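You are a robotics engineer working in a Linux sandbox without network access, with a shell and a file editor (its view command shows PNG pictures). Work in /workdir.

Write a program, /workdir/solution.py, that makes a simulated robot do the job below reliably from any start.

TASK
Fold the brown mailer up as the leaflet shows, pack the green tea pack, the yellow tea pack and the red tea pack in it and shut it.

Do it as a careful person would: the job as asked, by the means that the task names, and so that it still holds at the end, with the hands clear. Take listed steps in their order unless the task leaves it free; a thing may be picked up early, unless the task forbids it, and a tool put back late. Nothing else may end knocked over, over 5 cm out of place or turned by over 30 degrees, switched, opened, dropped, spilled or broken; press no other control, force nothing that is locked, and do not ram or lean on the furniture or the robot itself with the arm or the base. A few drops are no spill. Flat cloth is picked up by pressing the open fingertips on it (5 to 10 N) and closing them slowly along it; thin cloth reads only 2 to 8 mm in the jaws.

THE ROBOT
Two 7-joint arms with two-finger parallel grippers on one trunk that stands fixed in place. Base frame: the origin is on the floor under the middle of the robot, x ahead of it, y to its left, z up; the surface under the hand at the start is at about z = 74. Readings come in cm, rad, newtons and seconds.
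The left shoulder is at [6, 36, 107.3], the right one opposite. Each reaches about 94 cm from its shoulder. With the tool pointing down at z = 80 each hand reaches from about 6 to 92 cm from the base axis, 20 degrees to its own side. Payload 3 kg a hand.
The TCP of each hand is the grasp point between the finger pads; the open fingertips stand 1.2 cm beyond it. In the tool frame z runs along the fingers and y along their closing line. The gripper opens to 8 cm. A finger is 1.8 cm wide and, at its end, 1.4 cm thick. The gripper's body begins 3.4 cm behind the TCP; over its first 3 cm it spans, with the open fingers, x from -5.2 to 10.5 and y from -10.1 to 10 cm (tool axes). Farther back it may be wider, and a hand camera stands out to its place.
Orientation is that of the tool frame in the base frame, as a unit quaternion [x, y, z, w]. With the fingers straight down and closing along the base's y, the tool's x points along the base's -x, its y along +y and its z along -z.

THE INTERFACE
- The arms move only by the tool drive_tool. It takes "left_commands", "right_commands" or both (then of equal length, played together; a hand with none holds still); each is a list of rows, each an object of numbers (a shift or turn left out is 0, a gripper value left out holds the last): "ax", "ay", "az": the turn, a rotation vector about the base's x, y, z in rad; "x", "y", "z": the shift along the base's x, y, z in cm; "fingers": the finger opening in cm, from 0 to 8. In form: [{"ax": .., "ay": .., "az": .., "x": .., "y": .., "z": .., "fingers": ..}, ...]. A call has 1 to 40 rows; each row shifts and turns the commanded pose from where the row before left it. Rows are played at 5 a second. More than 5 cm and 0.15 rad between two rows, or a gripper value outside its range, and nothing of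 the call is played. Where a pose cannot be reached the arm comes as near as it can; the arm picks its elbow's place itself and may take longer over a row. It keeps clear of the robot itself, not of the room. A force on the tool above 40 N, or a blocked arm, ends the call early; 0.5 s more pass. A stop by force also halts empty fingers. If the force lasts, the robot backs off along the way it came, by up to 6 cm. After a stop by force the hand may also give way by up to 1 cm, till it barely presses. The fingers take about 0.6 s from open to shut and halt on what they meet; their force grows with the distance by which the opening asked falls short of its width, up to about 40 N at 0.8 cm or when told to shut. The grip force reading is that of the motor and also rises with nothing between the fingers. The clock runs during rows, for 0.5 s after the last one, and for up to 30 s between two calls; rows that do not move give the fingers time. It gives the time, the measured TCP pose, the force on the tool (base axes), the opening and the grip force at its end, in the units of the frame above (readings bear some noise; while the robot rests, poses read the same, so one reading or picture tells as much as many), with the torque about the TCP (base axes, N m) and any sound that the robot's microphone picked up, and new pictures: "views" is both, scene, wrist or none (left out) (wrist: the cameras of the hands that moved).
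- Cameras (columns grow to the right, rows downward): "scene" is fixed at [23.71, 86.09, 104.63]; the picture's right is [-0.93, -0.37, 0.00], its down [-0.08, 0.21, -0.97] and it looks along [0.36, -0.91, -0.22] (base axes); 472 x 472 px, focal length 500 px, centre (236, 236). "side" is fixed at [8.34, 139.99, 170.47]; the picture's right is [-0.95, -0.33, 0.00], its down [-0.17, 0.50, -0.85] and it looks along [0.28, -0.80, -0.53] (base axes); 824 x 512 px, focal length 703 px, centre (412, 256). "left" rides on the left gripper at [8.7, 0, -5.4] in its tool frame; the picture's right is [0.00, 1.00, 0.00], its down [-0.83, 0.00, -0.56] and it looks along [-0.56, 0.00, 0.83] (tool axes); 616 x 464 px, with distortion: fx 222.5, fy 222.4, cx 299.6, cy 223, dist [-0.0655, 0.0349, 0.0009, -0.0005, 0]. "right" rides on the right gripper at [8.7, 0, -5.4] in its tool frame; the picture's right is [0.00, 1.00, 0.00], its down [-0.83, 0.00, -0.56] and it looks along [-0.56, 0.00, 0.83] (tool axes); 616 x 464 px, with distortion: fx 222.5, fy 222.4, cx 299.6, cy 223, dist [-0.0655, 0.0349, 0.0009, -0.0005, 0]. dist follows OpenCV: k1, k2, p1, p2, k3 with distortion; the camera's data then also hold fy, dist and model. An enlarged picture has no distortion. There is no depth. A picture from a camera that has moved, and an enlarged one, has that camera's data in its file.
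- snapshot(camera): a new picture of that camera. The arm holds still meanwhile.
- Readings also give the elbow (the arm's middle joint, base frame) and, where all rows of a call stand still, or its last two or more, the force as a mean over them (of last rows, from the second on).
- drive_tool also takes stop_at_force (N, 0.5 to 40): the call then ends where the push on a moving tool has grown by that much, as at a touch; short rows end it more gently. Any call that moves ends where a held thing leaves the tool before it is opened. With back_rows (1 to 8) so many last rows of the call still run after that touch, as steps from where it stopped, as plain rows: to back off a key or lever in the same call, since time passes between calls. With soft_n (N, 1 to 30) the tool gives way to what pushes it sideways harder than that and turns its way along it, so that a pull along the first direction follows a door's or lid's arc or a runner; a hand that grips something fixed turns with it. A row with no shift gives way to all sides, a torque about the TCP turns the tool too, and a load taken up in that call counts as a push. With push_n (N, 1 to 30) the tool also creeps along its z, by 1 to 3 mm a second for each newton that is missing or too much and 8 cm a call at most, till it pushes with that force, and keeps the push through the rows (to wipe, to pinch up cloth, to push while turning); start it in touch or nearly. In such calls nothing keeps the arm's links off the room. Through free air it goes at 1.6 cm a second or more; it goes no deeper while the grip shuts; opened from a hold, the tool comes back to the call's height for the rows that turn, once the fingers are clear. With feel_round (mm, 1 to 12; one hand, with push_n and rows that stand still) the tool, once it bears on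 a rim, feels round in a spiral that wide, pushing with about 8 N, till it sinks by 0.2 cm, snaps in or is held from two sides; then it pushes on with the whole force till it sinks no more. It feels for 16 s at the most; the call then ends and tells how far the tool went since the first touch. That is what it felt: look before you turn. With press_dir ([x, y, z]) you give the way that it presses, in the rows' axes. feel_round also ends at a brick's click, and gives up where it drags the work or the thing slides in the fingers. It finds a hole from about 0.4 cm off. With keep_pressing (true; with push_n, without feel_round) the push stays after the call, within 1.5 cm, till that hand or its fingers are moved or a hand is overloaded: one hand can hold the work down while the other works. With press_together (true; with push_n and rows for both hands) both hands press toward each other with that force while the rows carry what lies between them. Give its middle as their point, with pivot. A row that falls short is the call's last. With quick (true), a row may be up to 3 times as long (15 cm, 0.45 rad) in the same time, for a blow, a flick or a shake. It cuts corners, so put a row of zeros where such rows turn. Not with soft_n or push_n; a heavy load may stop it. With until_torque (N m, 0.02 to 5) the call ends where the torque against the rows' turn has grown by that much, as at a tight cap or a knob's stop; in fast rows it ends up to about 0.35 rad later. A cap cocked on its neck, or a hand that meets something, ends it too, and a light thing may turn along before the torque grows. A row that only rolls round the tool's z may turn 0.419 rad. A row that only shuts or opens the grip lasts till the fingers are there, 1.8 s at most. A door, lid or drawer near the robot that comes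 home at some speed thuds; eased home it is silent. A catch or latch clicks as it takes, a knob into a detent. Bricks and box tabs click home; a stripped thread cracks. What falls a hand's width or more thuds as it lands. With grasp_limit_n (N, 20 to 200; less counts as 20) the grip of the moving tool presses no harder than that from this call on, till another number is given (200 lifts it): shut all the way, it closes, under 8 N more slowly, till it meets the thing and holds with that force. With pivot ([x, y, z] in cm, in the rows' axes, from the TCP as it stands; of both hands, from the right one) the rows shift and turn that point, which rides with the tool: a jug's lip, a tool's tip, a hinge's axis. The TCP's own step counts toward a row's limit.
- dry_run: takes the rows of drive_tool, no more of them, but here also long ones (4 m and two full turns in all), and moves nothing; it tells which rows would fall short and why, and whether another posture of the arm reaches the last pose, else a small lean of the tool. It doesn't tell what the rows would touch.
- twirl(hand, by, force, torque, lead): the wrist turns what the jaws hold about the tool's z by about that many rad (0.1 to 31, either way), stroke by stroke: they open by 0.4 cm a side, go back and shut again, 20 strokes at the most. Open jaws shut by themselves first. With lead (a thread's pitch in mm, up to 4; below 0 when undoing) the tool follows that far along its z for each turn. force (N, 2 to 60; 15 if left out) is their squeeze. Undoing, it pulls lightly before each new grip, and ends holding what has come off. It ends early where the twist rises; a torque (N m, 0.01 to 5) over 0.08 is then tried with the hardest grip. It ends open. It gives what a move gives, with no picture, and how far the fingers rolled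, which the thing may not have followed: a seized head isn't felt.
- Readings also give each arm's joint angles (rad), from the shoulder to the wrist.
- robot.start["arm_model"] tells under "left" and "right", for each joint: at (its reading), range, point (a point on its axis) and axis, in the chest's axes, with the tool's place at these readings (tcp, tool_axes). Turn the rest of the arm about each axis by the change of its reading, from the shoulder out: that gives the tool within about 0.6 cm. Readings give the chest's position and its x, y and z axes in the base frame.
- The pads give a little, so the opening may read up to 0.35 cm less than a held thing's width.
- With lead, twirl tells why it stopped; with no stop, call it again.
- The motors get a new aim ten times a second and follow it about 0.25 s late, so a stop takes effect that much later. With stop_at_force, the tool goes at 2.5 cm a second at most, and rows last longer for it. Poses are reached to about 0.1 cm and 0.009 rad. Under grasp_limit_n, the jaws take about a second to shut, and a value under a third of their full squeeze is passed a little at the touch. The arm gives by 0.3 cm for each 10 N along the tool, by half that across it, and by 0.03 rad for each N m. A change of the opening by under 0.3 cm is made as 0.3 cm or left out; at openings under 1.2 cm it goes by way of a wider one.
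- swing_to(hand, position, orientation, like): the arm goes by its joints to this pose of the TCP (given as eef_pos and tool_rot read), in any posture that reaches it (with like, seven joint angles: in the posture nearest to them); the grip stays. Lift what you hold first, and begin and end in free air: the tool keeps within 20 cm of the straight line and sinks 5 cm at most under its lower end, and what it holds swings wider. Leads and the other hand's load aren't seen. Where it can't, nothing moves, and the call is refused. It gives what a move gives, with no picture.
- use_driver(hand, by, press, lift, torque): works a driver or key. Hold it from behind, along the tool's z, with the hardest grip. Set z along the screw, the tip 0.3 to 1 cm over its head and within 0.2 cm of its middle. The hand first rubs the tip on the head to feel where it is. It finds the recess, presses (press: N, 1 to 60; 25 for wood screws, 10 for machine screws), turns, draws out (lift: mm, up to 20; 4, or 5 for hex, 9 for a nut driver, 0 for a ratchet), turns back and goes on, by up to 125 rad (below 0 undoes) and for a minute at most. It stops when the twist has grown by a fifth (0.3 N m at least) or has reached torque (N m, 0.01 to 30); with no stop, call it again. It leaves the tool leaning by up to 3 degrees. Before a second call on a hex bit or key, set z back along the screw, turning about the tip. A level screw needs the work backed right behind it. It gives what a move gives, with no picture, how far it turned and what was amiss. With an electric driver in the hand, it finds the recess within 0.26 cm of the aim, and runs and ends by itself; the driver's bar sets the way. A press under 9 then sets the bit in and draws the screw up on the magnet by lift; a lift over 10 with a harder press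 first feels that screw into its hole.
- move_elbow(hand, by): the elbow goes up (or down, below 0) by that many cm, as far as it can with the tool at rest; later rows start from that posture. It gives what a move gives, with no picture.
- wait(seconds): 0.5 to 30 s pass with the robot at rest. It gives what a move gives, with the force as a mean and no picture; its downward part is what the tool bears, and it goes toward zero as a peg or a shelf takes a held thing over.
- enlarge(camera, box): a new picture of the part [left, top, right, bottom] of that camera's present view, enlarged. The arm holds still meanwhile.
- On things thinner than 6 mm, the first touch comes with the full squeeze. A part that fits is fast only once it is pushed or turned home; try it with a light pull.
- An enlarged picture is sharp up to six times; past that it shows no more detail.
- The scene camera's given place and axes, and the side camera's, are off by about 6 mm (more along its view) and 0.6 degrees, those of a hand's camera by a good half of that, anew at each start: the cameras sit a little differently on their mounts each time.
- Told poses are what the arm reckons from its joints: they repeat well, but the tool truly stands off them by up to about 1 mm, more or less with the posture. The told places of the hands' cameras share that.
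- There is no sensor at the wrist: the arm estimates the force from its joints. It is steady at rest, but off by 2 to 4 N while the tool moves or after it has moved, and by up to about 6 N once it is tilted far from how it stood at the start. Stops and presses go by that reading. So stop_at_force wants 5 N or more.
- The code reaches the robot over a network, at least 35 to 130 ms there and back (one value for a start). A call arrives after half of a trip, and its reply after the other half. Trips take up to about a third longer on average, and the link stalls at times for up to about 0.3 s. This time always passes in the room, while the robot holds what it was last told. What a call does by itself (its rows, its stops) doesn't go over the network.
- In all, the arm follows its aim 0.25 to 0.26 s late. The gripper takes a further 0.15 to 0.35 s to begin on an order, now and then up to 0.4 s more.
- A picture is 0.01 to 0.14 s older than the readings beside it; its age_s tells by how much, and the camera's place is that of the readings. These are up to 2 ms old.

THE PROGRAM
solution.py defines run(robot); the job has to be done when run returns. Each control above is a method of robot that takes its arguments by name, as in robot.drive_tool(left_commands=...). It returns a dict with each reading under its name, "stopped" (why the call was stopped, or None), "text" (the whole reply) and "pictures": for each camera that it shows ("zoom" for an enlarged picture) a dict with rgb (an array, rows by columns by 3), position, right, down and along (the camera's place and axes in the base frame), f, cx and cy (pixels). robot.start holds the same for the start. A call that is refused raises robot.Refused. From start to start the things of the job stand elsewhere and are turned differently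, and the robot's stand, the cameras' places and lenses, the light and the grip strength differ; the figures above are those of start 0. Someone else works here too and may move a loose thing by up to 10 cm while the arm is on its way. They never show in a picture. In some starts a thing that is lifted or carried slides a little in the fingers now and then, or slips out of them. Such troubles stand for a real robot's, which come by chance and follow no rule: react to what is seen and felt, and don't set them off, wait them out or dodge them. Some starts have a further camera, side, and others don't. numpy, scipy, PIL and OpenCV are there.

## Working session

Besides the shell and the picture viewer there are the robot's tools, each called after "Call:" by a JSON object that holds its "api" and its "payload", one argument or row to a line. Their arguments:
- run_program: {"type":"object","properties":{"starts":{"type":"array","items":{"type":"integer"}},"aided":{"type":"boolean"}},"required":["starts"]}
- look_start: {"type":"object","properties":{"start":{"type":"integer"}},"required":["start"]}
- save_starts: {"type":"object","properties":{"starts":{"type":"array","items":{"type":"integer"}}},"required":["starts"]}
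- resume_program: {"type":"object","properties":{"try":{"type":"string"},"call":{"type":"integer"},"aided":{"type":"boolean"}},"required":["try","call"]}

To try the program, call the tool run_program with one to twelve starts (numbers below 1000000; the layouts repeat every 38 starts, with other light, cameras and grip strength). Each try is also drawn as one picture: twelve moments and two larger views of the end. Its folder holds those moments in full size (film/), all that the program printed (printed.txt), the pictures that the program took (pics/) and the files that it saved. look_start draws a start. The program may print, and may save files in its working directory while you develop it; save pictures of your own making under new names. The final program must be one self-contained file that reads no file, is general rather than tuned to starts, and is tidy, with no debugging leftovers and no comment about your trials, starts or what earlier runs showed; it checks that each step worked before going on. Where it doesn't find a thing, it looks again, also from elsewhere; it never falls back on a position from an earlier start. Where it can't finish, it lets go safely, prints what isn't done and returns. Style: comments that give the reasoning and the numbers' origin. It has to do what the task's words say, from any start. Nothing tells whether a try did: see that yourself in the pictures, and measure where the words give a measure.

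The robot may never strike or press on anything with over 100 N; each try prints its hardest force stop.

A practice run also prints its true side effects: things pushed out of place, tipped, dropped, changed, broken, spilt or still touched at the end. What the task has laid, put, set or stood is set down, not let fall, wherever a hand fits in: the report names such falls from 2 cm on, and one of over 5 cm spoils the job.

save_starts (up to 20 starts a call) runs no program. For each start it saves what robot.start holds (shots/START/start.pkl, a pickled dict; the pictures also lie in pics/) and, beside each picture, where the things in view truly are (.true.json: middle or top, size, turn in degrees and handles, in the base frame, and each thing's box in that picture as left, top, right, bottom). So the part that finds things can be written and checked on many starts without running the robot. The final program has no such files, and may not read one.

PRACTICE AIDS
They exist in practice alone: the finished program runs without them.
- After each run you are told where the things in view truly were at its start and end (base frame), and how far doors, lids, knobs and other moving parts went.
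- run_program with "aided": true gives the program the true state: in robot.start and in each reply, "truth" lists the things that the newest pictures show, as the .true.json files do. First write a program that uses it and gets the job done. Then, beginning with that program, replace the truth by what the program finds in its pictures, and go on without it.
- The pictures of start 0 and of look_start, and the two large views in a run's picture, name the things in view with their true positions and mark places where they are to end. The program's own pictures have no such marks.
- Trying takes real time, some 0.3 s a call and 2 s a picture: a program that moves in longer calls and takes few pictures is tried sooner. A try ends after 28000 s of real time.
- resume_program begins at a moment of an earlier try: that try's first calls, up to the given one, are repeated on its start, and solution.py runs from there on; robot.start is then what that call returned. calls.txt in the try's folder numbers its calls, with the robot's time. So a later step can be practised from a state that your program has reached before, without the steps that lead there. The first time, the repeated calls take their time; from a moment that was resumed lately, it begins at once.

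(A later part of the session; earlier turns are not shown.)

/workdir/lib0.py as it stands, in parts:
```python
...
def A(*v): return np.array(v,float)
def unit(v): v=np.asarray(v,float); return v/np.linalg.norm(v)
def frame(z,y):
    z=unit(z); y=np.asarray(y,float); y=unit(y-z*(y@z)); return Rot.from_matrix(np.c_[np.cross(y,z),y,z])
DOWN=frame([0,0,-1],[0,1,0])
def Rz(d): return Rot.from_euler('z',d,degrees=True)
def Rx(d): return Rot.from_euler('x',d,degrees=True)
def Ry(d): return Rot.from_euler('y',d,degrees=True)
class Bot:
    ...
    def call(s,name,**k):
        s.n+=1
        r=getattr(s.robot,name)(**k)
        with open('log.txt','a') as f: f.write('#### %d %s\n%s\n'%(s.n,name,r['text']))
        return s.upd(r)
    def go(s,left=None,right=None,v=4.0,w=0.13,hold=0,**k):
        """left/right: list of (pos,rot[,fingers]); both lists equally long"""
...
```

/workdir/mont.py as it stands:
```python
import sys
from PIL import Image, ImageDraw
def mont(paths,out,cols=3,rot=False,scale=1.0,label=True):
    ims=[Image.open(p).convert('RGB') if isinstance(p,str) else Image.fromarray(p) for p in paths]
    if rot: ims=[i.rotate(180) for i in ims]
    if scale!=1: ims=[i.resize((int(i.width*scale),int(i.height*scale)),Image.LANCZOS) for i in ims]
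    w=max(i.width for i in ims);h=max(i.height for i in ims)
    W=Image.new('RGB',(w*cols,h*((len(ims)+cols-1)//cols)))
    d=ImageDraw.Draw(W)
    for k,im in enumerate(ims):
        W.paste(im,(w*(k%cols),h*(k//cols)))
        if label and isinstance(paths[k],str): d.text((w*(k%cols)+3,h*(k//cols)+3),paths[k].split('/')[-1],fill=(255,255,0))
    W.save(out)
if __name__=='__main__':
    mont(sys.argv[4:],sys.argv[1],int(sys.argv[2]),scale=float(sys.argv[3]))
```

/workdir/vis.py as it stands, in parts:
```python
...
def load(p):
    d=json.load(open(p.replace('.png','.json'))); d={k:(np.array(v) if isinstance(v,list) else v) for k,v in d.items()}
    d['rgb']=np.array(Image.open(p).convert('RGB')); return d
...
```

Call:
{"api": "resume_program", "payload": {
  "try": "019_start26",
  "call": 39,
  "aided": true
}}

```text
start 26: the program ran to its end; ended at 1026 s after 95 calls; force stops 1, the hardest at 43 N; side effects: none; picture: runs/021_start26/film.png
truly, at the start (base frame, cm): brown mailer middle [59.0, -10.0, 74.1], turned -91.0 degrees; green tea pack middle [79.3, 19.6, 75.5], turned -99.0 degrees; brown mailer inside top [59.4, -10.0, 74.3], turned -91.0 degrees; yellow tea pack middle [70.9, -37.1, 75.5], turned 90.0 degrees; red tea pack middle [87.6, -27.3, 75.5], turned 176.0 degrees; brown mailer left inner wall middle [59.3, 9.1, 74.1], turned to 0.0 degrees (shut 90.0, open 0.0); brown mailer left wall top middle [59.2, 5.9, 74.1], turned to 0.0 degrees (shut 90.0, open 0.0); brown mailer left front ear middle [50.5, 2.2, 74.1], turned to -0.0 degrees (shut 90.0, open 0.0); brown mailer left outer wall middle [59.2, 2.7, 74.1], turned to -0.0 degrees (shut 90.0, open 0.0); brown mailer left back ear middle [67.8, 2.0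, 74.1], turned to 0.0 degrees (shut 90.0, open 0.0); brown mailer front wall middle [50.3, -9.9, 74.1], turned to -0.0 degrees (shut 90.0, open 0.0); brown mailer right front ear middle [50.2, -22.0, 74.1], turned to -0.0 degrees (shut 90.0, open 0.0); brown mailer right inner wall middle [58.8, -29.2, 74.1], turned to 0.0 degrees (shut 90.0, open 0.0); brown mailer right wall top middle [58.8, -26.0, 74.1], turned to 0.0 degrees (shut 90.0, open 0.0); brown mailer back wall middle [67.8, -10.1, 74.1], turned to -0.0 degrees (shut 90.0, open 0.0); brown mailer left lid wing middle [76.7, 0.6, 74.1], turned to 0.0 degrees (shut 90.0, open 0.0)
truly, at the end (base frame, cm): brown mailer middle [60.0, -10.0, 74.2], turned -89.0 degrees; green tea pack middle [79.3, 19.6, 75.5], turned -99.0 degrees; brown mailer inside top [60.4, -10.0, 74.3], turned -89.0 degrees; yellow tea pack middle [70.9, -37.1, 75.5], turned 90.0 degrees; red tea pack middle [87.6, -27.3, 75.5], turned 176.0 degrees; brown mailer front wall middle [53.4, -10.1, 76.9], turned to 76.1 degrees (shut 90.0, open 0.0); brown mailer right front ear middle [53.6, -22.2, 76.8], turned to 0.0 degrees (shut 90.0, open 0.0); brown mailer right outer wall middle [60.2, -22.7, 74.2], turned to 0.0 degrees (shut 90.0, open 0.0); brown mailer left front ear middle [53.3, 2.0, 76.8], turned to 0.0 degrees (shut 90.0, open 0.0); brown mailer right wall top middle [60.2, -26.0, 74.2], turned to -0.0 degrees (shut 90.0, open 0.0); brown mailer back wall middle [68.8, -9.9, 74.2], turned to -0.0 degrees (shut 90.0, open 0.0); brown mailer left outer wall middle [59.8, 2.8, 74.2], turned to 0.0 degrees (shut 90.0, open 0.0); brown mailer right inner wall middle [60.3, -29.2, 74.2], turned to -0.0 degrees (shut 90.0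, open 0.0); brown mailer right back ear middle [68.8, -22.0, 74.2], turned to 0.2 degrees (shut 90.0, open 0.0); brown mailer left wall top middle [59.8, 6.0, 74.2], turned to -0.0 degrees (shut 90.0, open 0.0); brown mailer left inner wall middle [59.7, 9.2, 74.2], turned to -0.0 degrees (shut 90.0, open 0.0)
truly, parts that move: brown mailer left inner wall turns from 90 (shut) to 0 (open) degrees: 0 at the start, 0 to 0 on the way, -0 at the end; brown mailer left wall top turns from 90 (shut) to 0 (open) degrees: 0 at the start, 0 to 0 on the way, -0 at the end; brown mailer left front ear turns from 90 (shut) to 0 (open) degrees: -0 at the start, -0 to -0 on the way, 0 at the end; brown mailer left outer wall turns from 90 (shut) to 0 (open) degrees: -0 at the start, -0 to 0.1 on the way, 0 at the end; brown mailer left back ear turns from 90 (shut) to 0 (open) degrees: 0 at the start, 0 to 0.1 on the way, 0 at the end; brown mailer front wall turns from 90 (shut) to 0 (open) degrees: -0 at the start, -0 to 128.3 on the way, 76.1 at the end; brown mailer right front ear turns from 90 (shut) to 0 (open) degrees: -0 at the start, -0 to -0 on the way, 0 at the end; brown mailer right inner wall turns from 90 (shut) to 0 (open) degrees: 0 at the start, 0 to 0 on the way, -0 at the end
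[1]  FW=59 | [59.7, -10.1, 74.1] -89.0 0 FL [ 1.4  2.6 12.6] FR [-3.   1.3  2.8]
[3] 30 FW=59 | [59.7, -10.1, 74.1] -89.0 0 FL [ 1.7  2.7 12.6] FR [-2.9  1.3  2.9]
[5] back FW=59 | [59.7, -10.1, 74.1] -89.0 0 FL [ 1.7  2.5 12.5] FR [-2.4  1.7  2.3]
[9] 60 FW=100 | [59.7, -10.1, 74.1] -89.0 0 FL [ 2.9  2.2 12. ] FR [-6.9  0.8  1.6]
[11] back FW=59 | [59.7, -10.1, 74.1] -89.0 0 FL [ 2.7  2.4 12.2] FR [-2.6  0.9  2.5]
[17] 120 FW=100 | [59.8, -10.1, 74.1] -89.0 0 FL [ 3.2  2.  11.7] FR [-4.7  0.4  1.8]
[19] back FW=59 | [59.8, -10.1, 74.1] -89.0 0 FL [ 3.1  2.2 11.8] FR [-1.7  1.3  2.5]
[23] free FW=59 | [59.7, -10.1, 74.2] -89.0 0 FL [ 0.5  1.2 -2.9] FR [-1.1 -0.9  0.8]
[27] pinch FW=59 | [59.7, -10.1, 74.2] -89.0 0 FL [ 0.8  0.6 -1.9] FR [-3.8  0.3  1.6]
[29] 0 FW=124 | [59.6, -10.1, 74.1] -89.0 0 FL [ 0.6  0.3 -2.3] FR [ 0.9 -0.1  0.7]
[32] back FW=66 | [59.7, -10.1, 74.2] -89.0 0 FL [ 0.9  1.  -1.8] FR [0.  1.8 0.7]
[36] 5 FW=125 | [59.6, -10.0, 74.1] -89.0 0 FL [ 0.5  1.  -2.1] FR [0.9 0.3 5.8]
[39] back FW=73 | [59.8, -10.0, 74.2] -89.0 0 FL [ 0.8  1.2 -3.1] FR [ 0.4 -0.3  0.3]
[43] 10 FW=125 | [59.6, -10.0, 74.1] -89.0 0 FL [ 0.6  1.4 -3. ] FR [3.5 1.3 6.6]
[46] back FW=74 | [59.7, -10.0, 74.2] -89.0 0 FL [ 0.8  1.8 -2.4] FR [-0.1 -0.1  0.8]
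[50] 15 FW=126 | [59.5, -10.0, 74.1] -89.0 0 FL [ 0.1  3.1 -1.9] FR [ 5.   1.1 10.1]
[53] back FW=74 | [59.7, -10.0, 74.2] -89.0 0 FL [ 0.4  2.4 -1.7] FR [-0.3 -1.7  0.2]
[57] 30 FW=126 | [59.4, -9.9, 74.1] -89.0 0 FL [ 0.6  1.8 -1.9] FR [6.1 1.  9.8]
[60] back FW=75 | [59.6, -9.9, 74.2] -89.0 0 FL [ 0.1  2.5 -1.6] FR [ 0.1 -0.4  0. ]
[65] 60 FW=128 | [59.1, -9.9, 74.1] -89.0 0 FL [-0.1  2.9 -1.3] FR [ 5.9  1.1 11. ]
[68] back FW=76 | [59.7, -9.9, 74.2] -89.0 0 FL [ 0.4  4.1 -1.2] FR [-0.7 -0.2  0.4]
  off 69 right [0.06 0.11 1.05] 0.005 []
  STOP 70 stopped in row 2 (right hand): the force on the tool passed its limit at 43 N (the readings are from after the stop); the commanded pose is now the measured one
[75] 120 FW=83 | [60.1, -9.9, 74.3] -89.0 1 FL [ 1.3  3.  -1. ] FR [-0.5  0.7  0.6]
[78] back FW=76 | [59.8, -10.0, 74.2] -89.0 0 FL [1.8 1.9 0.6] FR [-1.5  0.2  1.3]
[85] rest FW=76 | [60.0, -10.0, 74.2] -89.0 0 FL [1.8 1.7 0.3] FR [-0.9  1.2  0.9]
[90] rest FW=76 | [60.0, -10.0, 74.2] -89.0 0 FL [1.5 1.7 0.7] FR [-0.6  1.5  1.1]
[95] rest FW=76 | [60.0, -10.0, 74.2] -89.0 0 FL [1.4 2.  0.4] FR [-0.4  1.4  1.2]
```

```bash
cd /workdir; python - <<'E'
import re
t=open('runs/021_start26/log.txt').read().split('#### ')[1:]
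for x in t:
    n=int(x.split()[0])
    if 25<n<72 and 'drive' in x.split('\n')[0] or n in(63,64):
        g=lambda k:re.search(k+r': (.*)',x).group(1)
        ex=[l for l in x.split('\n')[1:] if l and not l.startswith(('t:','left','right','chest'))]
        print(n,g('right_eef_pos'),g('right_wrist_force'),g('right_opening'),g('right_joint angles'),ex)
E
```

```text
26 [51.14, -13.16, 78.65] [-3.8, 0.3, 1.6] 0.26 [-2.178, -0.579, 2.859, 2.527, 0.532, -0.407, 1.77] []
28 [56.8, -13.05, 78.53] [0.9, -0.1, 0.7] 0.23 [-2.213, -0.949, 2.442, 1.606, 0.698, 1.482, 1.503] []
30 [53.4, -13.09, 79.46] [0.9, 0.4, 1.9] 0.26 [-1.777, -0.672, 2.334, 2.262, 0.969, 0.504, 1.361] []
31 [53.4, -13.1, 79.46] [0.0, 1.8, 0.7] 6.97 [-1.775, -0.674, 2.33, 2.26, 0.963, 0.513, 1.365] []
33 [53.49, -13.08, 79.75] [-0.6, -0.2, 5.0] 0.26 [-1.77, -0.668, 2.325, 2.262, 0.962, 0.51, 1.368] []
34 [56.96, -12.91, 78.76] [0.9, 0.4, 5.7] 0.26 [-2.201, -0.962, 2.421, 1.593, 0.714, 1.499, 1.501] []
37 [53.45, -13.04, 79.76] [-1.2, 0.3, 10.0] 0.26 [-1.784, -0.658, 2.337, 2.264, 0.956, 0.503, 1.365] []
38 [53.46, -13.03, 79.76] [0.4, -0.3, 0.3] 6.97 [-1.782, -0.658, 2.337, 2.265, 0.96, 0.499, 1.363] []
40 [53.5, -13.04, 79.91] [-1.4, -0.5, 5.4] 0.26 [-1.778, -0.656, 2.334, 2.267, 0.958, 0.496, 1.365] []
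41 [57.09, -12.96, 78.94] [3.7, 1.6, 7.1] 0.26 [-2.213, -0.953, 2.433, 1.593, 0.703, 1.497, 1.506] []
44 [53.43, -13.02, 79.97] [-1.2, -1.0, 14.7] 0.26 [-1.785, -0.651, 2.335, 2.265, 0.948, 0.508, 1.37] []
45 [53.42, -13.01, 79.96] [-0.1, -0.1, 0.8] 6.97 [-1.782, -0.653, 2.334, 2.267, 0.951, 0.504, 1.368] []
47 [53.44, -13.05, 80.06] [-0.5, 0.5, 3.5] 0.23 [-1.778, -0.649, 2.332, 2.269, 0.951, 0.503, 1.368] []
48 [57.15, -12.98, 78.99] [5.3, 1.5, 10.2] 0.23 [-2.21, -0.955, 2.428, 1.593, 0.707, 1.497, 1.504] []
51 [53.4, -13.05, 80.1] [-3.8, 0.2, 19.3] 0.26 [-1.782, -0.649, 2.332, 2.267, 0.944, 0.511, 1.37] []
52 [53.37, -13.06, 80.09] [-0.3, -1.7, 0.2] 6.97 [-1.778, -0.649, 2.328, 2.269, 0.948, 0.508, 1.368] []
54 [53.4, -13.07, 80.18] [0.1, -0.8, 2.1] 0.23 [-1.775, -0.648, 2.327, 2.272, 0.948, 0.503, 1.368] []
55 [57.18, -12.93, 79.09] [7.0, 1.7, 10.5] 0.23 [-2.21, -0.951, 2.429, 1.592, 0.703, 1.496, 1.503] []
58 [53.43, -13.07, 80.21] [-3.2, -2.3, 21.0] 0.23 [-1.77, -0.654, 2.316, 2.265, 0.951, 0.524, 1.365] []
59 [53.4, -13.05, 80.21] [0.1, -0.4, 0.0] 7.05 [-1.765, -0.654, 2.313, 2.267, 0.953, 0.524, 1.365] []
61 [53.42, -13.02, 80.31] [0.7, -1.1, 1.9] 0.23 [-1.761, -0.653, 2.311, 2.269, 0.955, 0.518, 1.365] []
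62 [57.16, -12.99, 79.1] [7.1, 1.5, 12.6] 0.23 [-2.206, -0.96, 2.421, 1.587, 0.712, 1.51, 1.499] []
63 [57.13, -13.0, 79.05] [6.4, 1.5, 11.6] 0.23 [-2.208, -0.96, 2.421, 1.588, 0.712, 1.508, 1.499] []
64 [57.1, -13.02, 79.01] [5.9, 1.1, 11.0] 0.23 [-2.208, -0.96, 2.421, 1.588, 0.714, 1.508, 1.499] []
66 [53.46, -13.09, 80.31] [-3.4, -2.5, 24.6] 0.26 [-1.759, -0.66, 2.304, 2.264, 0.958, 0.532, 1.363] []
67 [53.46, -13.07, 80.31] [-0.7, -0.2, 0.4] 7.02 [-1.754, -0.661, 2.3, 2.265, 0.96, 0.532, 1.363] []
69 [53.45, -13.1, 80.38] [0.5, 0.2, 1.5] 0.23 [-1.752, -0.66, 2.299, 2.267, 0.96, 0.529, 1.363] []
70 [53.68, -13.11, 80.35] [-0.6, -0.1, 1.2] 0.23 [-1.751, -0.668, 2.297, 2.262, 0.974, 0.525, 1.353] ['stops so far: 1, the hardest at 43 N', 'stopped in row 2 (right hand): the force on the tool passed its limit at 43 N (the readings are from after the stop); the commanded pose is now the measured one']
```

View /workdir/runs/021_start26/film.png

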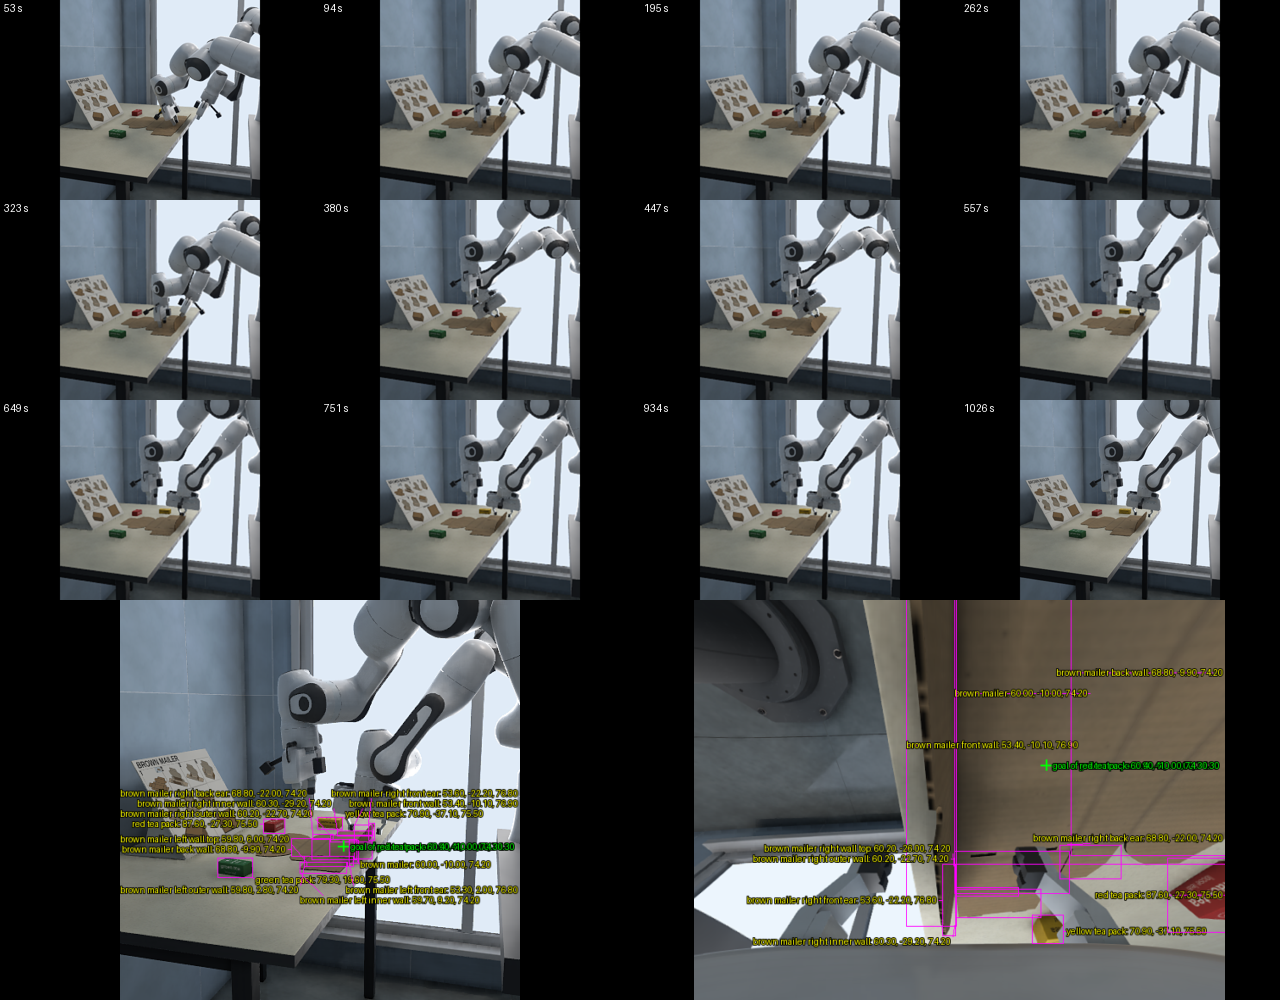

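```bash
cd /workdir
for r in 012_start3 013_start3; do echo == $r; sed -n '/^def run/,$p' runs/$r/solution.py; cut -c1-160 runs/$r/printed.txt; done
```

```text
== 012_start3
def run(robot):
    b=Bot(robot); b.boxframe()
    RL=Ry(-20)*frame([0,0,-1],[0,1,0])
    RR=Ry(8)*frame([0,0,-1],[0,-1,0])
    b.go(left=b.tip((-7,0,12),RL,g=7),right=b.tip((7,-14,12),RR,g=0))
    b.go(left=b.tip((-7,0,1.5),RL),right=b.tip((7,-14,1),RR))
    b.go(left=b.tip((-7,0,-0.2),RL),v=0.4,hold=2)
    print(b.pose('left')[0],b.F('left'),b.r['left_joint angles'],b.r['right_joint angles'])
    off=(0.7,-1.35,1.2)
    b.go(right=b.tip((7,-13,0.06),RR,off),hold=2,v=.5)
    for y in (-11.7,-11.3,-11.0):
        b.go(right=b.tip((7,y,0.06),RR,off),hold=2,v=.3)
        print(y,b.pose('right')[0],b.F('right'),b.F('left'))
    print(b.r['left_joint angles'],b.r['right_joint angles'])
    r=5.1; a0=0
    for a1 in (5,10,20,30,45,60,75):
        b.go(right=[b.tip((7,-5.91-(r+min(a,.6)*.5)*np.cos(a),0.06+5.5*np.sin(a)*(1-.12*a)),RR,off) for a in np.radians(np.arange(a0+2.5,a1+1,2.5))],hold=2)
        b.ang(a1,'right'); a0=a1
    b.go(right=b.tip((7,-14,5),RR,off),hold=2)
    b.ang('free','right')
    b.call('wait',seconds=10); b.ang('10s','right')
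  off 3 left [0.08 0.07 0.81] 0.008 
[47.84  8.28 75.74] [-5.6 -0.4 19.9] [0.082, 0.571, 0.485, 2.393, 0.604, 0.094, -1.719] [0.576, 0.387, 0.274, 2.7, 0.319, -0.04, -1.03]
  STOP 5 stopped in row 4 (right hand): the force on the tool passed its limit at 40 N (the readings are from after the stop); the commanded pose is now the mea
-11.7 [33.39 -5.15 75.35] [-1.8 -0.7  0.5] [-0.4 -1.   4.1]
-11.3 [34.66 -5.29 75.35] [-1.6  0.2 -0.7] [-0.1 -1.6  2.2]
-11.0 [34.92 -5.3  75.35] [-2.4 -0.8 -0.6] [-0.1 -1.4  2.2]
[0.079, 0.571, 0.489, 2.395, 0.604, 0.094, -1.719] [0.586, 0.431, 0.241, 2.642, 0.298, -0.026, -1.033]
[9] 5  | [48.1, 1.0, 74.1] -91.0 0 FL [-0.5 -1.7  2.3] FR [-1.4 -0.8 -1.3]
[11] 10  | [48.1, 1.0, 74.1] -91.0 0 FL [-0.7 -1.8  2.4] FR [-1.7 -0.9 -1.2]
[13] 20  | [48.1, 1.0, 74.1] -91.0 0 FL [-0.6 -1.8  2.3] FR [-1.7 -0.1 -0.9]
[15] 30  | [48.1, 1.0, 74.1] -91.0 0 FL [-0.5 -2.   2.1] FR [-1.9 -1.3 -0.3]
[17] 45  | [48.1, 1.0, 74.1] -91.0 0 FL [-0.5 -1.8  2.3] FR [-2.3 -1.1 -0.2]
[19] 60  | [48.1, 1.0, 74.1] -91.0 0 FL [-0.5 -1.8  2.3] FR [-1.4 -0.2 -0.9]
[21] 75  | [48.1, 1.0, 74.1] -91.0 0 FL [-0.5 -1.7  2.2] FR [-0.9  0.4 -1. ]
[23] free  | [48.1, 0.9, 74.1] -91.0 0 FL [-0.8 -1.8  2.5] FR [-0.7  0.2  0.7]
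[25] 10s  | [48.1, 0.9, 74.1] -91.0 0 FL [-0.7 -2.   2.3] FR [-0.7  0.1  0.7]
== 013_start3
def run(robot):
    b=Bot(robot); b.ang('','left'); b.boxframe()
    D0=frame([0,0,-1],[-1,0,0])
    R=Rx(-40)*D0; off=(-0.8,0,1.2)
    b.go(left=b.tip((0,3,5),R,off,g=8))
    b.go(left=b.tip((0,3,1),R,off,g=8),hold=1)
    b.go(left=b.tip((0,3,0.1),R,off),v=0.4,hold=2)
    b.go(left=b.tip((0,-4,0.1),R,off),v=1)
    b.go(left=b.tip((0,-4,6),R,off),v=1); b.ang('drag','left'); b.boxframe()
    RL=Ry(-20)*frame([0,0,-1],[0,1,0])
    RR=Ry(8)*frame([0,0,-1],[0,-1,0])
    b.go(left=b.tip((-7,1,12),RL,g=6),right=b.tip((7,-16,12),RR,g=0))
    b.go(left=b.tip((-7,1,1.5),RL),right=b.tip((7,-15,1),RR))
    b.go(left=b.tip((-7,1,0.),RL),v=0.4,hold=2)
    print(b.pose('left')[0],b.F('left'))
    off=(0,-1.35,0.8)
    b.go(right=b.tip((7,-12.5,0.0),RR,off),hold=2,v=.5)
    for y in (-11.7,-11.3,-11.0):
        b.go(right=b.tip((7,y,0.0),RR,off),hold=2,v=.3)
        print(y,b.pose('right')[0],b.F('right'),b.F('left'))
    r=5.1; a0=0
    for a1 in (5,10,20,30,45,60,75):
        b.go(right=[b.tip((7,-5.91-(r+min(a,.6)*.5)*np.cos(a),0.0+5.5*np.sin(a)*(1-.12*a)),RR,off) for a in np.radians(np.arange(a0+2.5,a1+1,2.5))],hold=2)
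        b.ang(a1,'right'); a0=a1
    b.go(right=b.tip((7,-14,5),RR,off),hold=2)
    b.ang('free','right')
    b.call('wait',seconds=10); b.ang('10s','right')
[1]   | [43.6, 0.8, 74.1] -91.0 0 FL [-2.8  0.1  1.2] FR [-1.  -0.2 -1.2]
[7] drag  | [38.9, 0.7, 74.1] -91.0 0 FL [-2.3  0.4  0.1] FR [-1.2  0.7 -0.6]
  off 10 left [0.01 0.02 0.57] 0.006 
[40.04  8.11 75.7 ] [-4.2  0.9 20.1]
-11.7 [25.74 -6.17 74.85] [-1.6  0.   0.1] [-4.1  0.8 20. ]
-11.3 [25.94 -6.22 74.84] [-6.8 -3.4  1.2] [-2.8  0.7 19.6]
  STOP 14 stopped in row 3 (left hand): the force on the tool passed its limit at 40 N (the readings are from after the stop); the commanded pose is now the mea
-11.0 [26.28 -6.26 74.8 ] [-1.8 -0.8  0.2] [-2.   0.1  4.3]
[16] 5  | [39.3, 0.9, 74.2] -89.0 0 FL [-2.6 -0.8  1.9] FR [-1.3 -0.6 -0.5]
[18] 10  | [39.3, 0.9, 74.2] -89.0 0 FL [-2.6 -0.9  1.6] FR [-0.9 -0.5  0.3]
[20] 20  | [39.3, 0.9, 74.1] -89.0 0 FL [-2.5 -1.1  1.6] FR [-0.4 -1.6 -0.5]
[22] 30  | [39.3, 0.9, 74.1] -89.0 0 FL [-2.6 -1.   1.5] FR [-0.1 -0.6  0.4]
[24] 45  | [39.3, 0.9, 74.1] -89.0 0 FL [-2.4 -1.   1.4] FR [-1.1 -0.4 -0.2]
[26] 60  | [39.3, 0.9, 74.1] -89.0 0 FL [-2.4 -0.9  1.5] FR [ 0.2  0.6 -0.9]
[28] 75  | [39.3, 0.9, 74.1] -89.0 0 FL [-2.4 -0.8  1.5] FR [-0.3 -0.7 -1. ]
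[30] free  | [39.3, 0.9, 74.1] -89.0 0 FL [-2.6 -0.8  1.6] FR [-1.6 -0.1  0.4]
[32] 10s  | [39.3, 0.9, 74.1] -89.0 0 FL [-2.5 -0.8  1.3] FR [-1.7 -0.2  0.4]
```

```bash
cd /workdir; for r in 009_start3 010_start3 011_start3; do echo == $r; sed -n '/^def run/,$p' runs/$r/solution.py; cut -c1-130 runs/$r/printed.txt; done
```

```text
== 009_start3
def run(robot):
    b=Bot(robot); b.boxframe()
    D0=frame([0,0,-1],[-1,0,0])
    b.go(left=b.tip((0,2,12),D0,g=8))
    b.go(left=b.tip((0,2,1),D0,g=8),hold=1)
    print(b.pose('left')[0],b.F('left'))
    for z in (0.3,0.2,0.1):
        b.go(left=b.tip((0,2,z),D0),v=0.4,hold=2)
        print(z,b.pose('left')[0],b.F('left'))
    b.go(left=b.tip((0,0,0.1),D0),v=0.5); b.ang('drag 2 slow','left')
    b.go(left=b.tip((0,-2,0.1),D0),v=2); b.ang('drag 4 fast','left')
    b.go(left=b.tip((0,-5,0.2),D0),v=1); b.ang('drag 7','left')
    b.go(left=b.tip((0,-8,0.2),D0),v=1); b.ang('drag 10','left')
    b.go(left=b.tip((0,-8,10),D0),views='both')
[49.49  0.77 76.19] [ 0.9 -1.1  0.2]
0.3 [49.49  0.77 75.58] [ 0.7 -0.8  2. ]
0.2 [49.49  0.77 75.57] [-0.4  0.4  5.4]
0.1 [49.49  0.77 75.57] [-1.2  1.2  7.8]
[7] drag 2 slow  | [46.8, 0.7, 74.1] -92.0 0 FL [ 2.4 -2.7  6.9] FR [-0.9  0.3  0.6]
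[9] drag 4 fast  | [46.1, 0.7, 74.1] -92.0 0 FL [3.1 0.  7.4] FR [-0.4  0.2 -0.1]
[11] drag 7  | [45.1, 0.7, 74.1] -92.0 0 FL [ 0.1 -1.9  6.6] FR [-0.4  0.1  0. ]
[13] drag 10  | [44.2, 0.7, 74.1] -92.0 0 FL [ 1.8 -0.9  6. ] FR [-0.6  0.   0.3]
== 010_start3
def run(robot):
    b=Bot(robot); b.boxframe()
    D0=frame([0,0,-1],[-1,0,0])
    for tilt in (-12,-25,-40):
        R=Rx(tilt)*D0; off=(-0.8,0,1.2)
        b.go(left=b.tip((0,3,5),R,off,g=8))
        b.go(left=b.tip((0,3,1),R,off,g=8),hold=1)
        b.go(left=b.tip((0,3,0.1),R,off),v=0.4,hold=2)
        print(tilt,b.pose('left')[0],b.F('left'))
        b.go(left=b.tip((0,0,0.1),R,off),v=1); b.ang('drag 3','left')
        b.go(left=b.tip((0,0,3),R,off),v=1); b.boxframe()
    b.go(left=b.tip((0,0,10),D0),views='both')
-12 [49.99  0.69 75.7 ] [-1.8  0.1  5.9]
[5] drag 3  | [46.4, 0.8, 74.1] -92.0 0 FL [ 2.6 -0.6  7. ] FR [-1.4  0.9 -0.7]
-25 [49.23  0.68 75.79] [-3.7  1.8  5.7]
[11] drag 3  | [45.3, 0.8, 74.1] -92.0 0 FL [ 1.3 -1.2  6.7] FR [-0.9  1.  -1. ]
-40 [48.45  0.67 75.8 ] [-2.1  1.5  6.1]
[17] drag 3  | [43.7, 0.8, 74.1] -91.0 0 FL [3.2 0.5 7.9] FR [-1.  -0.6 -0.6]
== 011_start3
def run(robot):
    b=Bot(robot); b.boxframe()
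    RL=Ry(-20)*frame([0,0,-1],[0,1,0])
    RR=frame([0,0,-1],[0,-1,0])
    b.go(left=b.tip((-4,1,12),RL,g=7),right=b.tip((5,-14,12),RR,g=0))
    b.go(left=b.tip((-4,1,1.5),RL),right=b.tip((5,-14,1),RR))
    b.go(left=b.tip((-4,1,-0.3),RL),v=0.4,hold=2)
    print(b.pose('left')[0],b.F('left'))
    b.go(right=b.tip((5,-14,0.03),RR),hold=2)
    off=(0,-1.35,1.2)
    for y in (-11.7,-11.3,-11.0):
        b.go(right=b.tip((5,y,0.03),RR,off),hold=2,v=.5)
        print(y,b.pose('right')[0],b.F('right'),b.F('left'))
    r=5.1; a0=0
    for a1 in (5,10,20,30,45,60,75):
        b.go(right=[b.tip((5,-5.91-(r+min(a,.6)*.5)*np.cos(a),0.03+5.5*np.sin(a)*(1-.12*a)),RR,off) for a in np.radians(np.arange(a0+2.5,a1+1,2.5))],hold=2)
        b.ang(a1,'right'); a0=a1
    b.go(right=b.tip((5,-14,5),RR,off),hold=2)
    b.ang('free','right')
    b.call('wait',seconds=10); b.ang('10s','right')
  off 3 left [-0.03 -0.02  0.9 ] 0.002 
[48.62  5.15 75.73] [-6.6  1.3 21.6]
-11.7 [34.31 -3.7  75.28] [ 0.4 -0.5 -0.9] [-6.4  1.3 21.6]
  STOP 6 stopped in row 3 (left hand): the force on the tool passed its limit at 40 N (the readings are from after the stop); the 
-11.3 [34.45 -3.76 75.29] [ 0.1  0.1 -0.7] [ 0.1 -1.2  2.5]
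  STOP 7 stopped in row 3 (right hand): the force on the tool passed its limit at 40 N (the readings are from after the stop); the
-11.0 [34.7  -3.74 75.23] [-0.1  0.2 -0.3] [-0.5 -1.4  3.1]
[9] 5  | [48.3, 1.0, 74.1] -90.0 0 FL [-0.4 -1.4  2.1] FR [-0.6 -0.4 -0.4]
[11] 10  | [48.3, 1.0, 74.1] -90.0 0 FL [-0.4 -1.5  1.9] FR [-1.3 -0.7  0. ]
[13] 20  | [48.3, 1.0, 74.2] -90.0 0 FL [-0.2 -1.5  1.9] FR [-1.4 -0.6 -0.4]
[15] 30  | [48.3, 1.0, 74.2] -90.0 0 FL [-0.3 -1.5  1.9] FR [-1.  -1.8 -0.9]
  off 16 right [-0.41  0.02 -0.36] 0.003 
[17] 45  | [48.4, 1.0, 74.2] -90.0 0 FL [-0.1 -1.5  1.9] FR [-0.8 -0.2 -0.4]
  off 18 right [-1.53  0.06 -1.  ] 0.003 
[19] 60  | [48.4, 1.0, 74.2] -90.0 0 FL [-0.1 -1.4  1.9] FR [-0.9 -0.3 -0.5]
  off 20 right [-2.83  0.1  -1.32] 0.003 
[21] 75  | [48.4, 1.0, 74.2] -90.0 0 FL [ 0.  -1.5  1.9] FR [-0.9 -0.3 -0.4]
  off 22 right [-2.83  0.08 -1.27] 0.003 
[23] free  | [48.4, 1.0, 74.2] -90.0 0 FL [-0.4 -1.2  2.6] FR [-0.9  0.  -0.8]
[25] 10s  | [48.4, 1.0, 74.2] -90.0 0 FL [-0.5 -1.5  2.4] FR [-0.8 -0.1 -0.8]
```

```bash
cd /workdir
cat > kin.py <<'E'
import numpy as np, pickle
from scipy.spatial.transform import Rotation as Rot
def rod(k,t):
    K=np.array([[0,-k[2],k[1]],[k[2],0,-k[0]],[-k[1],k[0],0]]); return np.eye(3)+np.sin(t)*K+(1-np.cos(t))*K@K
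class Arm:
    def __init__(s,start,h):
        m=start['arm_model'][h]; c=np.array(start['chest position']); C=np.array(start['chest axes']).T
        s.q0=np.array(m['at']); s.lim=np.array(m['range']); s.pt=np.array(m['point'])@C.T+c; s.ax=np.array(m['axis'])@C.T
        s.ax/=np.linalg.norm(s.ax,axis=1)[:,None]
        s.tcp=C@m['tcp']+c; s.R0=C@np.array(m['tool_axes']).T; s.h=h
    def fk(s,q):
        R=np.eye(3); t=np.zeros(3); P=[]; Z=[]
        for i in range(7):
            p=R@s.pt[i]+t; z=R@s.ax[i]; P.append(p); Z.append(z)
            Q=rod(z,q[i]-s.q0[i]); R=Q@R; t=Q@(t-p)+p
        return R@s.tcp+t,R@s.R0,np.array(P),np.array(Z)
    def ik(s,p,R,q,it=60,ns=0.15):
        R=R.as_matrix() if isinstance(R,Rot) else R
        q=np.array(q,float); mid=s.lim.mean(1); half=(s.lim[:,1]-s.lim[:,0])/2
        for k in range(it):
            x,M,P,Z=s.fk(q)
            e=np.r_[(p-x)/30,Rot.from_matrix(R@M.T).as_rotvec()]
            J=np.r_[np.cross(Z,x-P).T/30,Z.T]
            Ji=J.T@np.linalg.inv(J@J.T+1e-4*np.eye(6))
            u=(q-mid)/half
            dq=Ji@e+(np.eye(7)-Ji@J)@(-ns*(u**5*2+0.15*u))*(k<it-6)
            dq*=min(1,0.35/max(1e-9,abs(dq).max()))
            q=np.clip(q+dq,s.lim[:,0],s.lim[:,1])
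        x,M,P,Z=s.fk(q)
        err=max(np.linalg.norm(p-x),30*Rot.from_matrix(R@M.T).magnitude())
        return q,err,np.minimum(q-s.lim[:,0],s.lim[:,1]-q).min()
    def best(s,p,R,n=8,seed=0):
        rng=np.random.default_rng(seed); out=[]
        for i in range(n):
            q=s.q0+(i>0)*rng.normal(0,1,7)*[.7,.5,.7,.3,.8,.5,1.5]
            q,e,m=s.ik(p,R,np.clip(q,*s.lim.T))
            if e<0.2: out.append((m,q))
        return sorted(out,key=lambda t:-t[0])
if __name__=='__main__':
    st=pickle.load(open('shots/26/start.pkl','rb')); a=Arm(st,'right')
    print(a.fk([-2.178,-0.579,2.859,2.527,0.532,-0.407,1.77])[0],'vs [51.14,-13.16,78.65]')
    import time; t=time.time()
    from lib0 import *
    D0=frame([0,0,-1],[0,1,0])
    for x in (28,35,45,55):
      for y in (-10,0,10,20):
        o=[]
        for tilt in (0,25,45,70,90):
            b=a.best(A(x,y,75),Ry(-tilt)*D0,5); o.append('%.2f'%b[0][0] if b else ' -- ')
        print(x,y,o)
    print(time.time()-t)
E
python kin.py
```

```text
[ 51.10786508 -13.12125071  78.64777618] vs [51.14,-13.16,78.65]
28 -10 ['0.36', '0.35', '0.40', '0.17', '0.17']
28 0 ['0.58', '0.55', '0.51', '0.09', ' -- ']
28 10 ['0.73', '0.60', '0.40', '0.06', ' -- ']
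28 20 ['1.02', '0.48', '0.33', '0.06', ' -- ']
35 -10 ['0.49', '0.46', '0.31', '0.19', ' -- ']
35 0 ['0.68', '0.57', '0.39', '0.05', ' -- ']
35 10 ['0.85', '0.60', '0.44', '0.02', ' -- ']
35 20 ['0.97', '0.78', '0.33', '0.03', ' -- ']
45 -10 ['0.66', '0.56', '0.27', '0.03', ' -- ']
45 0 ['0.81', '0.53', '0.34', '0.15', ' -- ']
45 10 ['1.03', '0.67', '0.48', ' -- ', ' -- ']
45 20 ['0.85', '0.78', '0.33', ' -- ', ' -- ']
55 -10 ['0.90', '0.38', '0.28', ' -- ', ' -- ']
55 0 ['1.02', '0.66', '0.31', '0.13', ' -- ']
55 10 ['0.88', '0.77', '0.46', '0.02', ' -- ']
55 20 ['0.66', '0.68', '0.28', ' -- ', ' -- ']
6.463506460189819
```

```bash
cd /workdir; python - <<'E'
import glob,json,pickle,numpy as np
from mont import mont
for n in range(38):
    T={}
    for f in glob.glob('shots/%d/pics/*.true.json'%n):
        d=json.load(open(f)); d=d if isinstance(d,list) else d['things']
        for t in d: T[t['name']]=t
    s=pickle.load(open('shots/%d/start.pkl'%n,'rb'))
    g=lambda k:'%4.0f%4.0f%5.0f'%(*T[k]['centre'][:2],T[k]['yaw']) if k in T else '      ?      '
    print('%2d'%n,g('brown mailer'),'|',g('green tea pack'),'|',g('yellow tea pack'),'|',g('red tea pack'),'|',np.round(s['left_eef_pos']).astype(int),np.round(s['right_eef_pos']).astype(int))
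mont(['shots/%d/pics/000_side.png'%n for n in range(0,38,2)]+['shots/1/pics/000_side.png'],'m1.png',4,scale=0.42)
E
```

```text
 0   56  -0  -36 |   54  36  163 |   65 -27  -21 |   51 -28   60 | [ 49  17 101] [ 55 -31 100]
 1   47  -5  -88 |   62  18 -130 |   37 -38  -11 |   64 -23   84 | [63 13 99] [ 42 -30  98]
 2   58  -7  -73 |   75  31 -166 |   56 -36 -166 |   66 -42 -144 | [51  9 97] [ 49 -32 106]
 3   48   1  -92 |   54  29  -91 |   42 -28  102 |   56 -27 -172 | [61 21 98] [ 55 -24 102]
 4   60   8    1 |   46  41  -51 |   48 -24   66 |   41  -8 -149 | [57 37 99] [ 56 -12  98]
 5   61   0  155 |   57  34 -130 |   59 -33   65 |   71 -34   85 | [ 52  19 103] [ 59 -27 105]
 6   50   1 -103 |   73  20 -153 |   58 -30   71 |   76 -21 -172 | [ 63  28 102] [ 51 -27 102]
 7   57  20 -152 |   63  48   19 |   51 -14  -92 |   69 -13    8 | [ 50  38 107] [ 67 -17 106]
 8   43  10  -97 |   60  31   45 |   54 -22  -46 |   42 -20   53 | [ 50  19 108] [ 60 -16 100]
 9   65   7  121 |   69  32   54 |   52 -29   71 |   69 -22 -167 | [ 62  31 102] [ 51 -16 104]
10   59 -14  -26 |   60  32 -113 |   50 -33 -146 |   53 -49  131 | [ 41   6 106] [ 43 -35 101]
11   58   2  131 |   71  42  -73 |   62 -24   62 |   86 -20 -111 | [ 63  28 100] [ 66 -22  97]
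12   61   7  -63 |   81  36   84 |   56 -28   88 |   57 -21   88 | [ 49  18 103] [ 56 -19  99]
13   58  -2  -85 |   57  27   72 |   66 -37   53 |   79 -24  179 | [ 50  17 103] [ 49 -27  97]
14   48   5  -79 |   55  38  157 |   68 -29  -40 |   49 -31  -65 | [ 61  31 101] [ 58 -32 106]
15   47 -12  -61 |   62  21  -22 |   50 -44  116 |   64 -39  160 | [ 58   2 103] [ 42 -36 102]
16   58  -6   42 |   60  29  -18 |   48 -35  132 |   61 -38   17 | [ 68  14 107] [ 54 -42 104]
17   50   7  -86 |   48  38 -171 |   64 -26   89 |   68 -16 -171 | [ 54  22 103] [ 63 -26 103]
18   55  -3  -88 |   72  24  -17 |   80 -32   80 |   70 -40   92 | [50 17 98] [ 61 -30  99]
19   56  17 -164 |   57  39  122 |   64 -35    2 |   51 -24   66 | [ 59  34 103] [ 61 -25 106]
20   55   2  -79 |   69  39  112 |   62 -34  123 |   49 -27 -174 | [ 61  19 103] [ 61 -26 103]
21   51   2  -85 |   64  34  176 |   57 -33  111 |   72 -18  -33 | [ 63  23 104] [ 53 -31 103]
22   51  -3  -96 |   75  15   50 |   62 -28   13 |   73 -31  -13 | [ 59  16 100] [ 56 -39 103]
23   54   4 -132 |   58  32   11 |   56 -24 -166 |   66 -27 -118 | [ 64  26 105] [ 48 -24 103]
24   57  -6  -62 |   62  24  136 |   53 -45   75 |   57 -34 -172 | [ 66  17 104] [ 42 -34  99]
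25   68   4   43 |   77  38   80 |   75 -24  -57 |   66 -36  -91 | [ 49  23 101] [ 61 -28  99]
26   59 -10  -91 |   79  20  -99 |   71 -37   90 |   88 -27  176 | [53 11 98] [ 43 -34 104]
27   53  12 -120 |   47  41   48 |   58 -16  157 |   75 -14   70 | [ 56  27 100] [ 59 -15 100]
28   61   5  -23 |   64  43  -75 |   49 -17  147 |   58 -25  -94 | [ 59  29 108] [ 49 -18 106]
29   60   1  112 |   56  33  146 |   59 -29  154 |   44 -26 -179 | [ 61  27 104] [ 56 -28 100]
30   44  18 -100 |   57  42  -64 |   50 -16  -40 |   61 -27   16 | [ 51  35 103] [ 66 -11 104]
31   62 -10   31 |   69  20   34 |   54 -47  134 |   83 -34  -22 | [48  8 99] [ 42 -36 104]
32   57   5 -106 |   78  33  120 |   75 -25 -169 |   64 -23  -86 | [ 53  18 104] [ 47 -25 103]
33   61   8 -178 |   59  29  -27 |   64 -28   12 |   49 -22   12 | [ 48  23 102] [ 46 -23 102]
34   62   2 -171 |   71  46 -132 |   51 -32   20 |   77 -34   56 | [ 58  21 101] [ 53 -23 103]
35   63  -0   64 |   71  32 -125 |   72 -27   35 |   51 -28  128 | [57 21 99] [ 52 -21  99]
36   63  -1  -33 |   47  23 -153 |   57 -28  -94 |   48 -26    8 | [48 17 98] [ 54 -36 107]
37   51   3 -103 |   61  31 -158 |   42 -30  114 |   59 -21  106 | [ 64  20 103] [ 51 -26 103]
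```

View /workdir/m1.png

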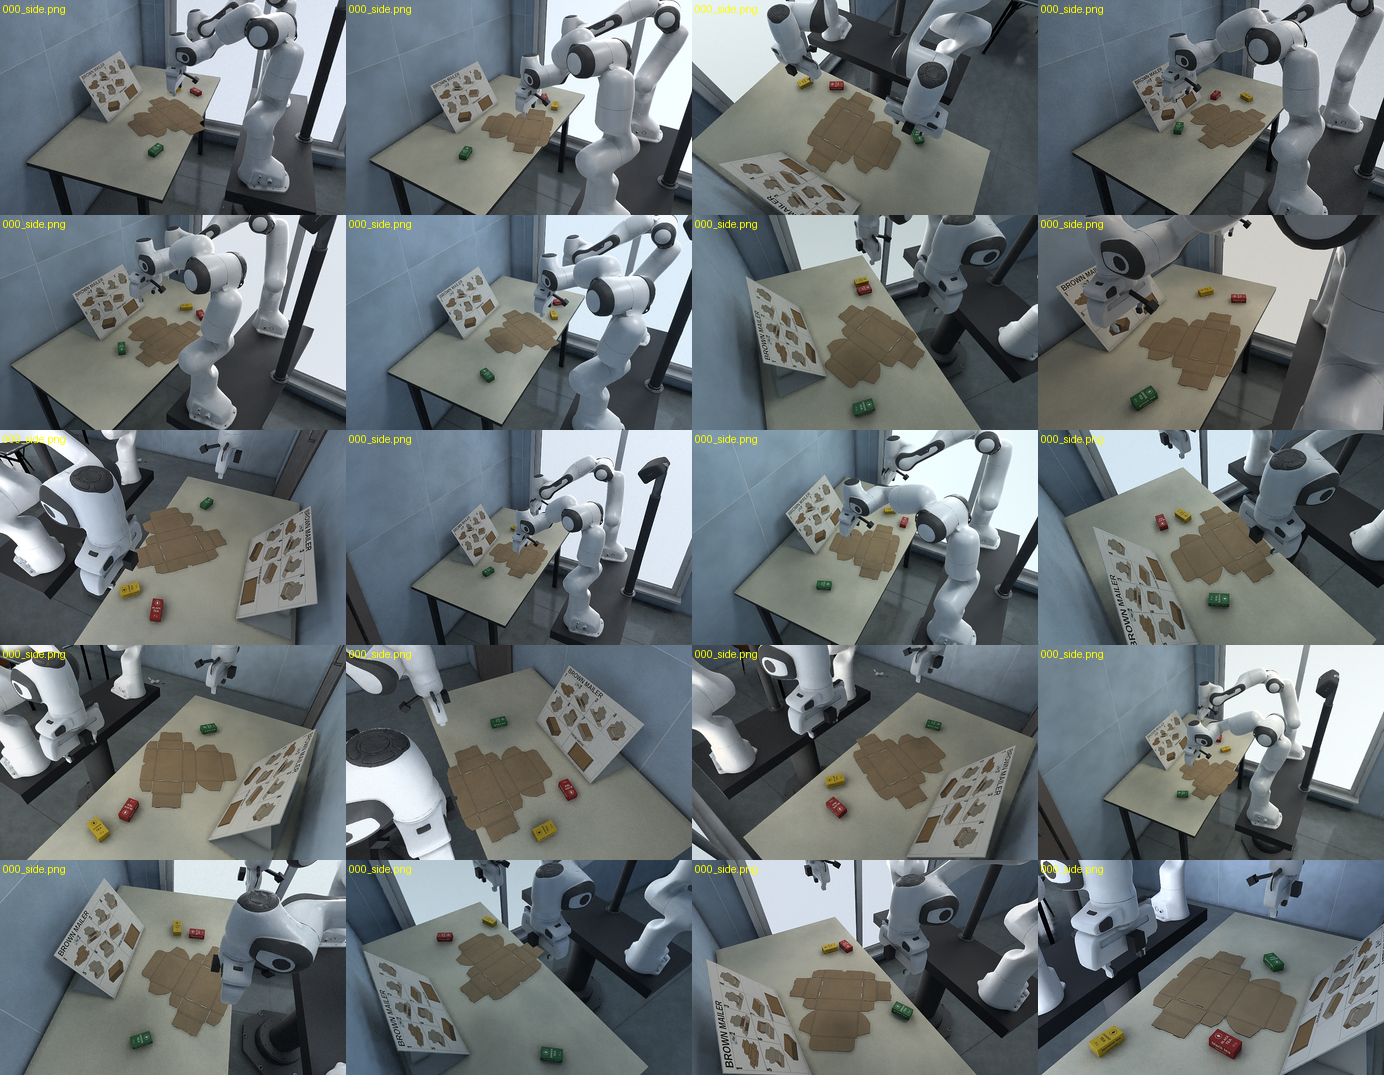

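```bash
cd /workdir; cat > e.py <<'E'
def run(robot):
    b=Bot(robot)
    import re
    def probe(tag,RL,RR,d=(0,1,0),off=(0,0,0),far=36):
        pl=A(55,6,92); d=unit(d); pr=pl+A(*off)-far*d
        b.go(right=(A(55,-40,100),RR,0)); b.go(left=(pl,RL,0)); b.go(right=(pr,RR))
        r=b.call('dry_run',right_commands=[dict(zip('xyz',map(float,d)))]*far)
        print(tag,r['text'][:330].replace('\n',' | '))
    probe('side by side',Rz(90)*DOWN,Rz(-90)*DOWN)
    probe('end to side',Rz(90)*DOWN,DOWN)
    probe('end to end',DOWN,DOWN)
    probe('V30',Rx(-30)*Rz(90)*DOWN,Rx(30)*Rz(-90)*DOWN,far=25)
    probe('V30 other',Rx(-30)*Rz(-90)*DOWN,Rx(30)*Rz(90)*DOWN,far=25)
    probe('T',Rx(-25)*Rz(-90)*DOWN,DOWN,far=30)
E
cat lib0.py e.py > solution.py
```

```text
(no output)
```

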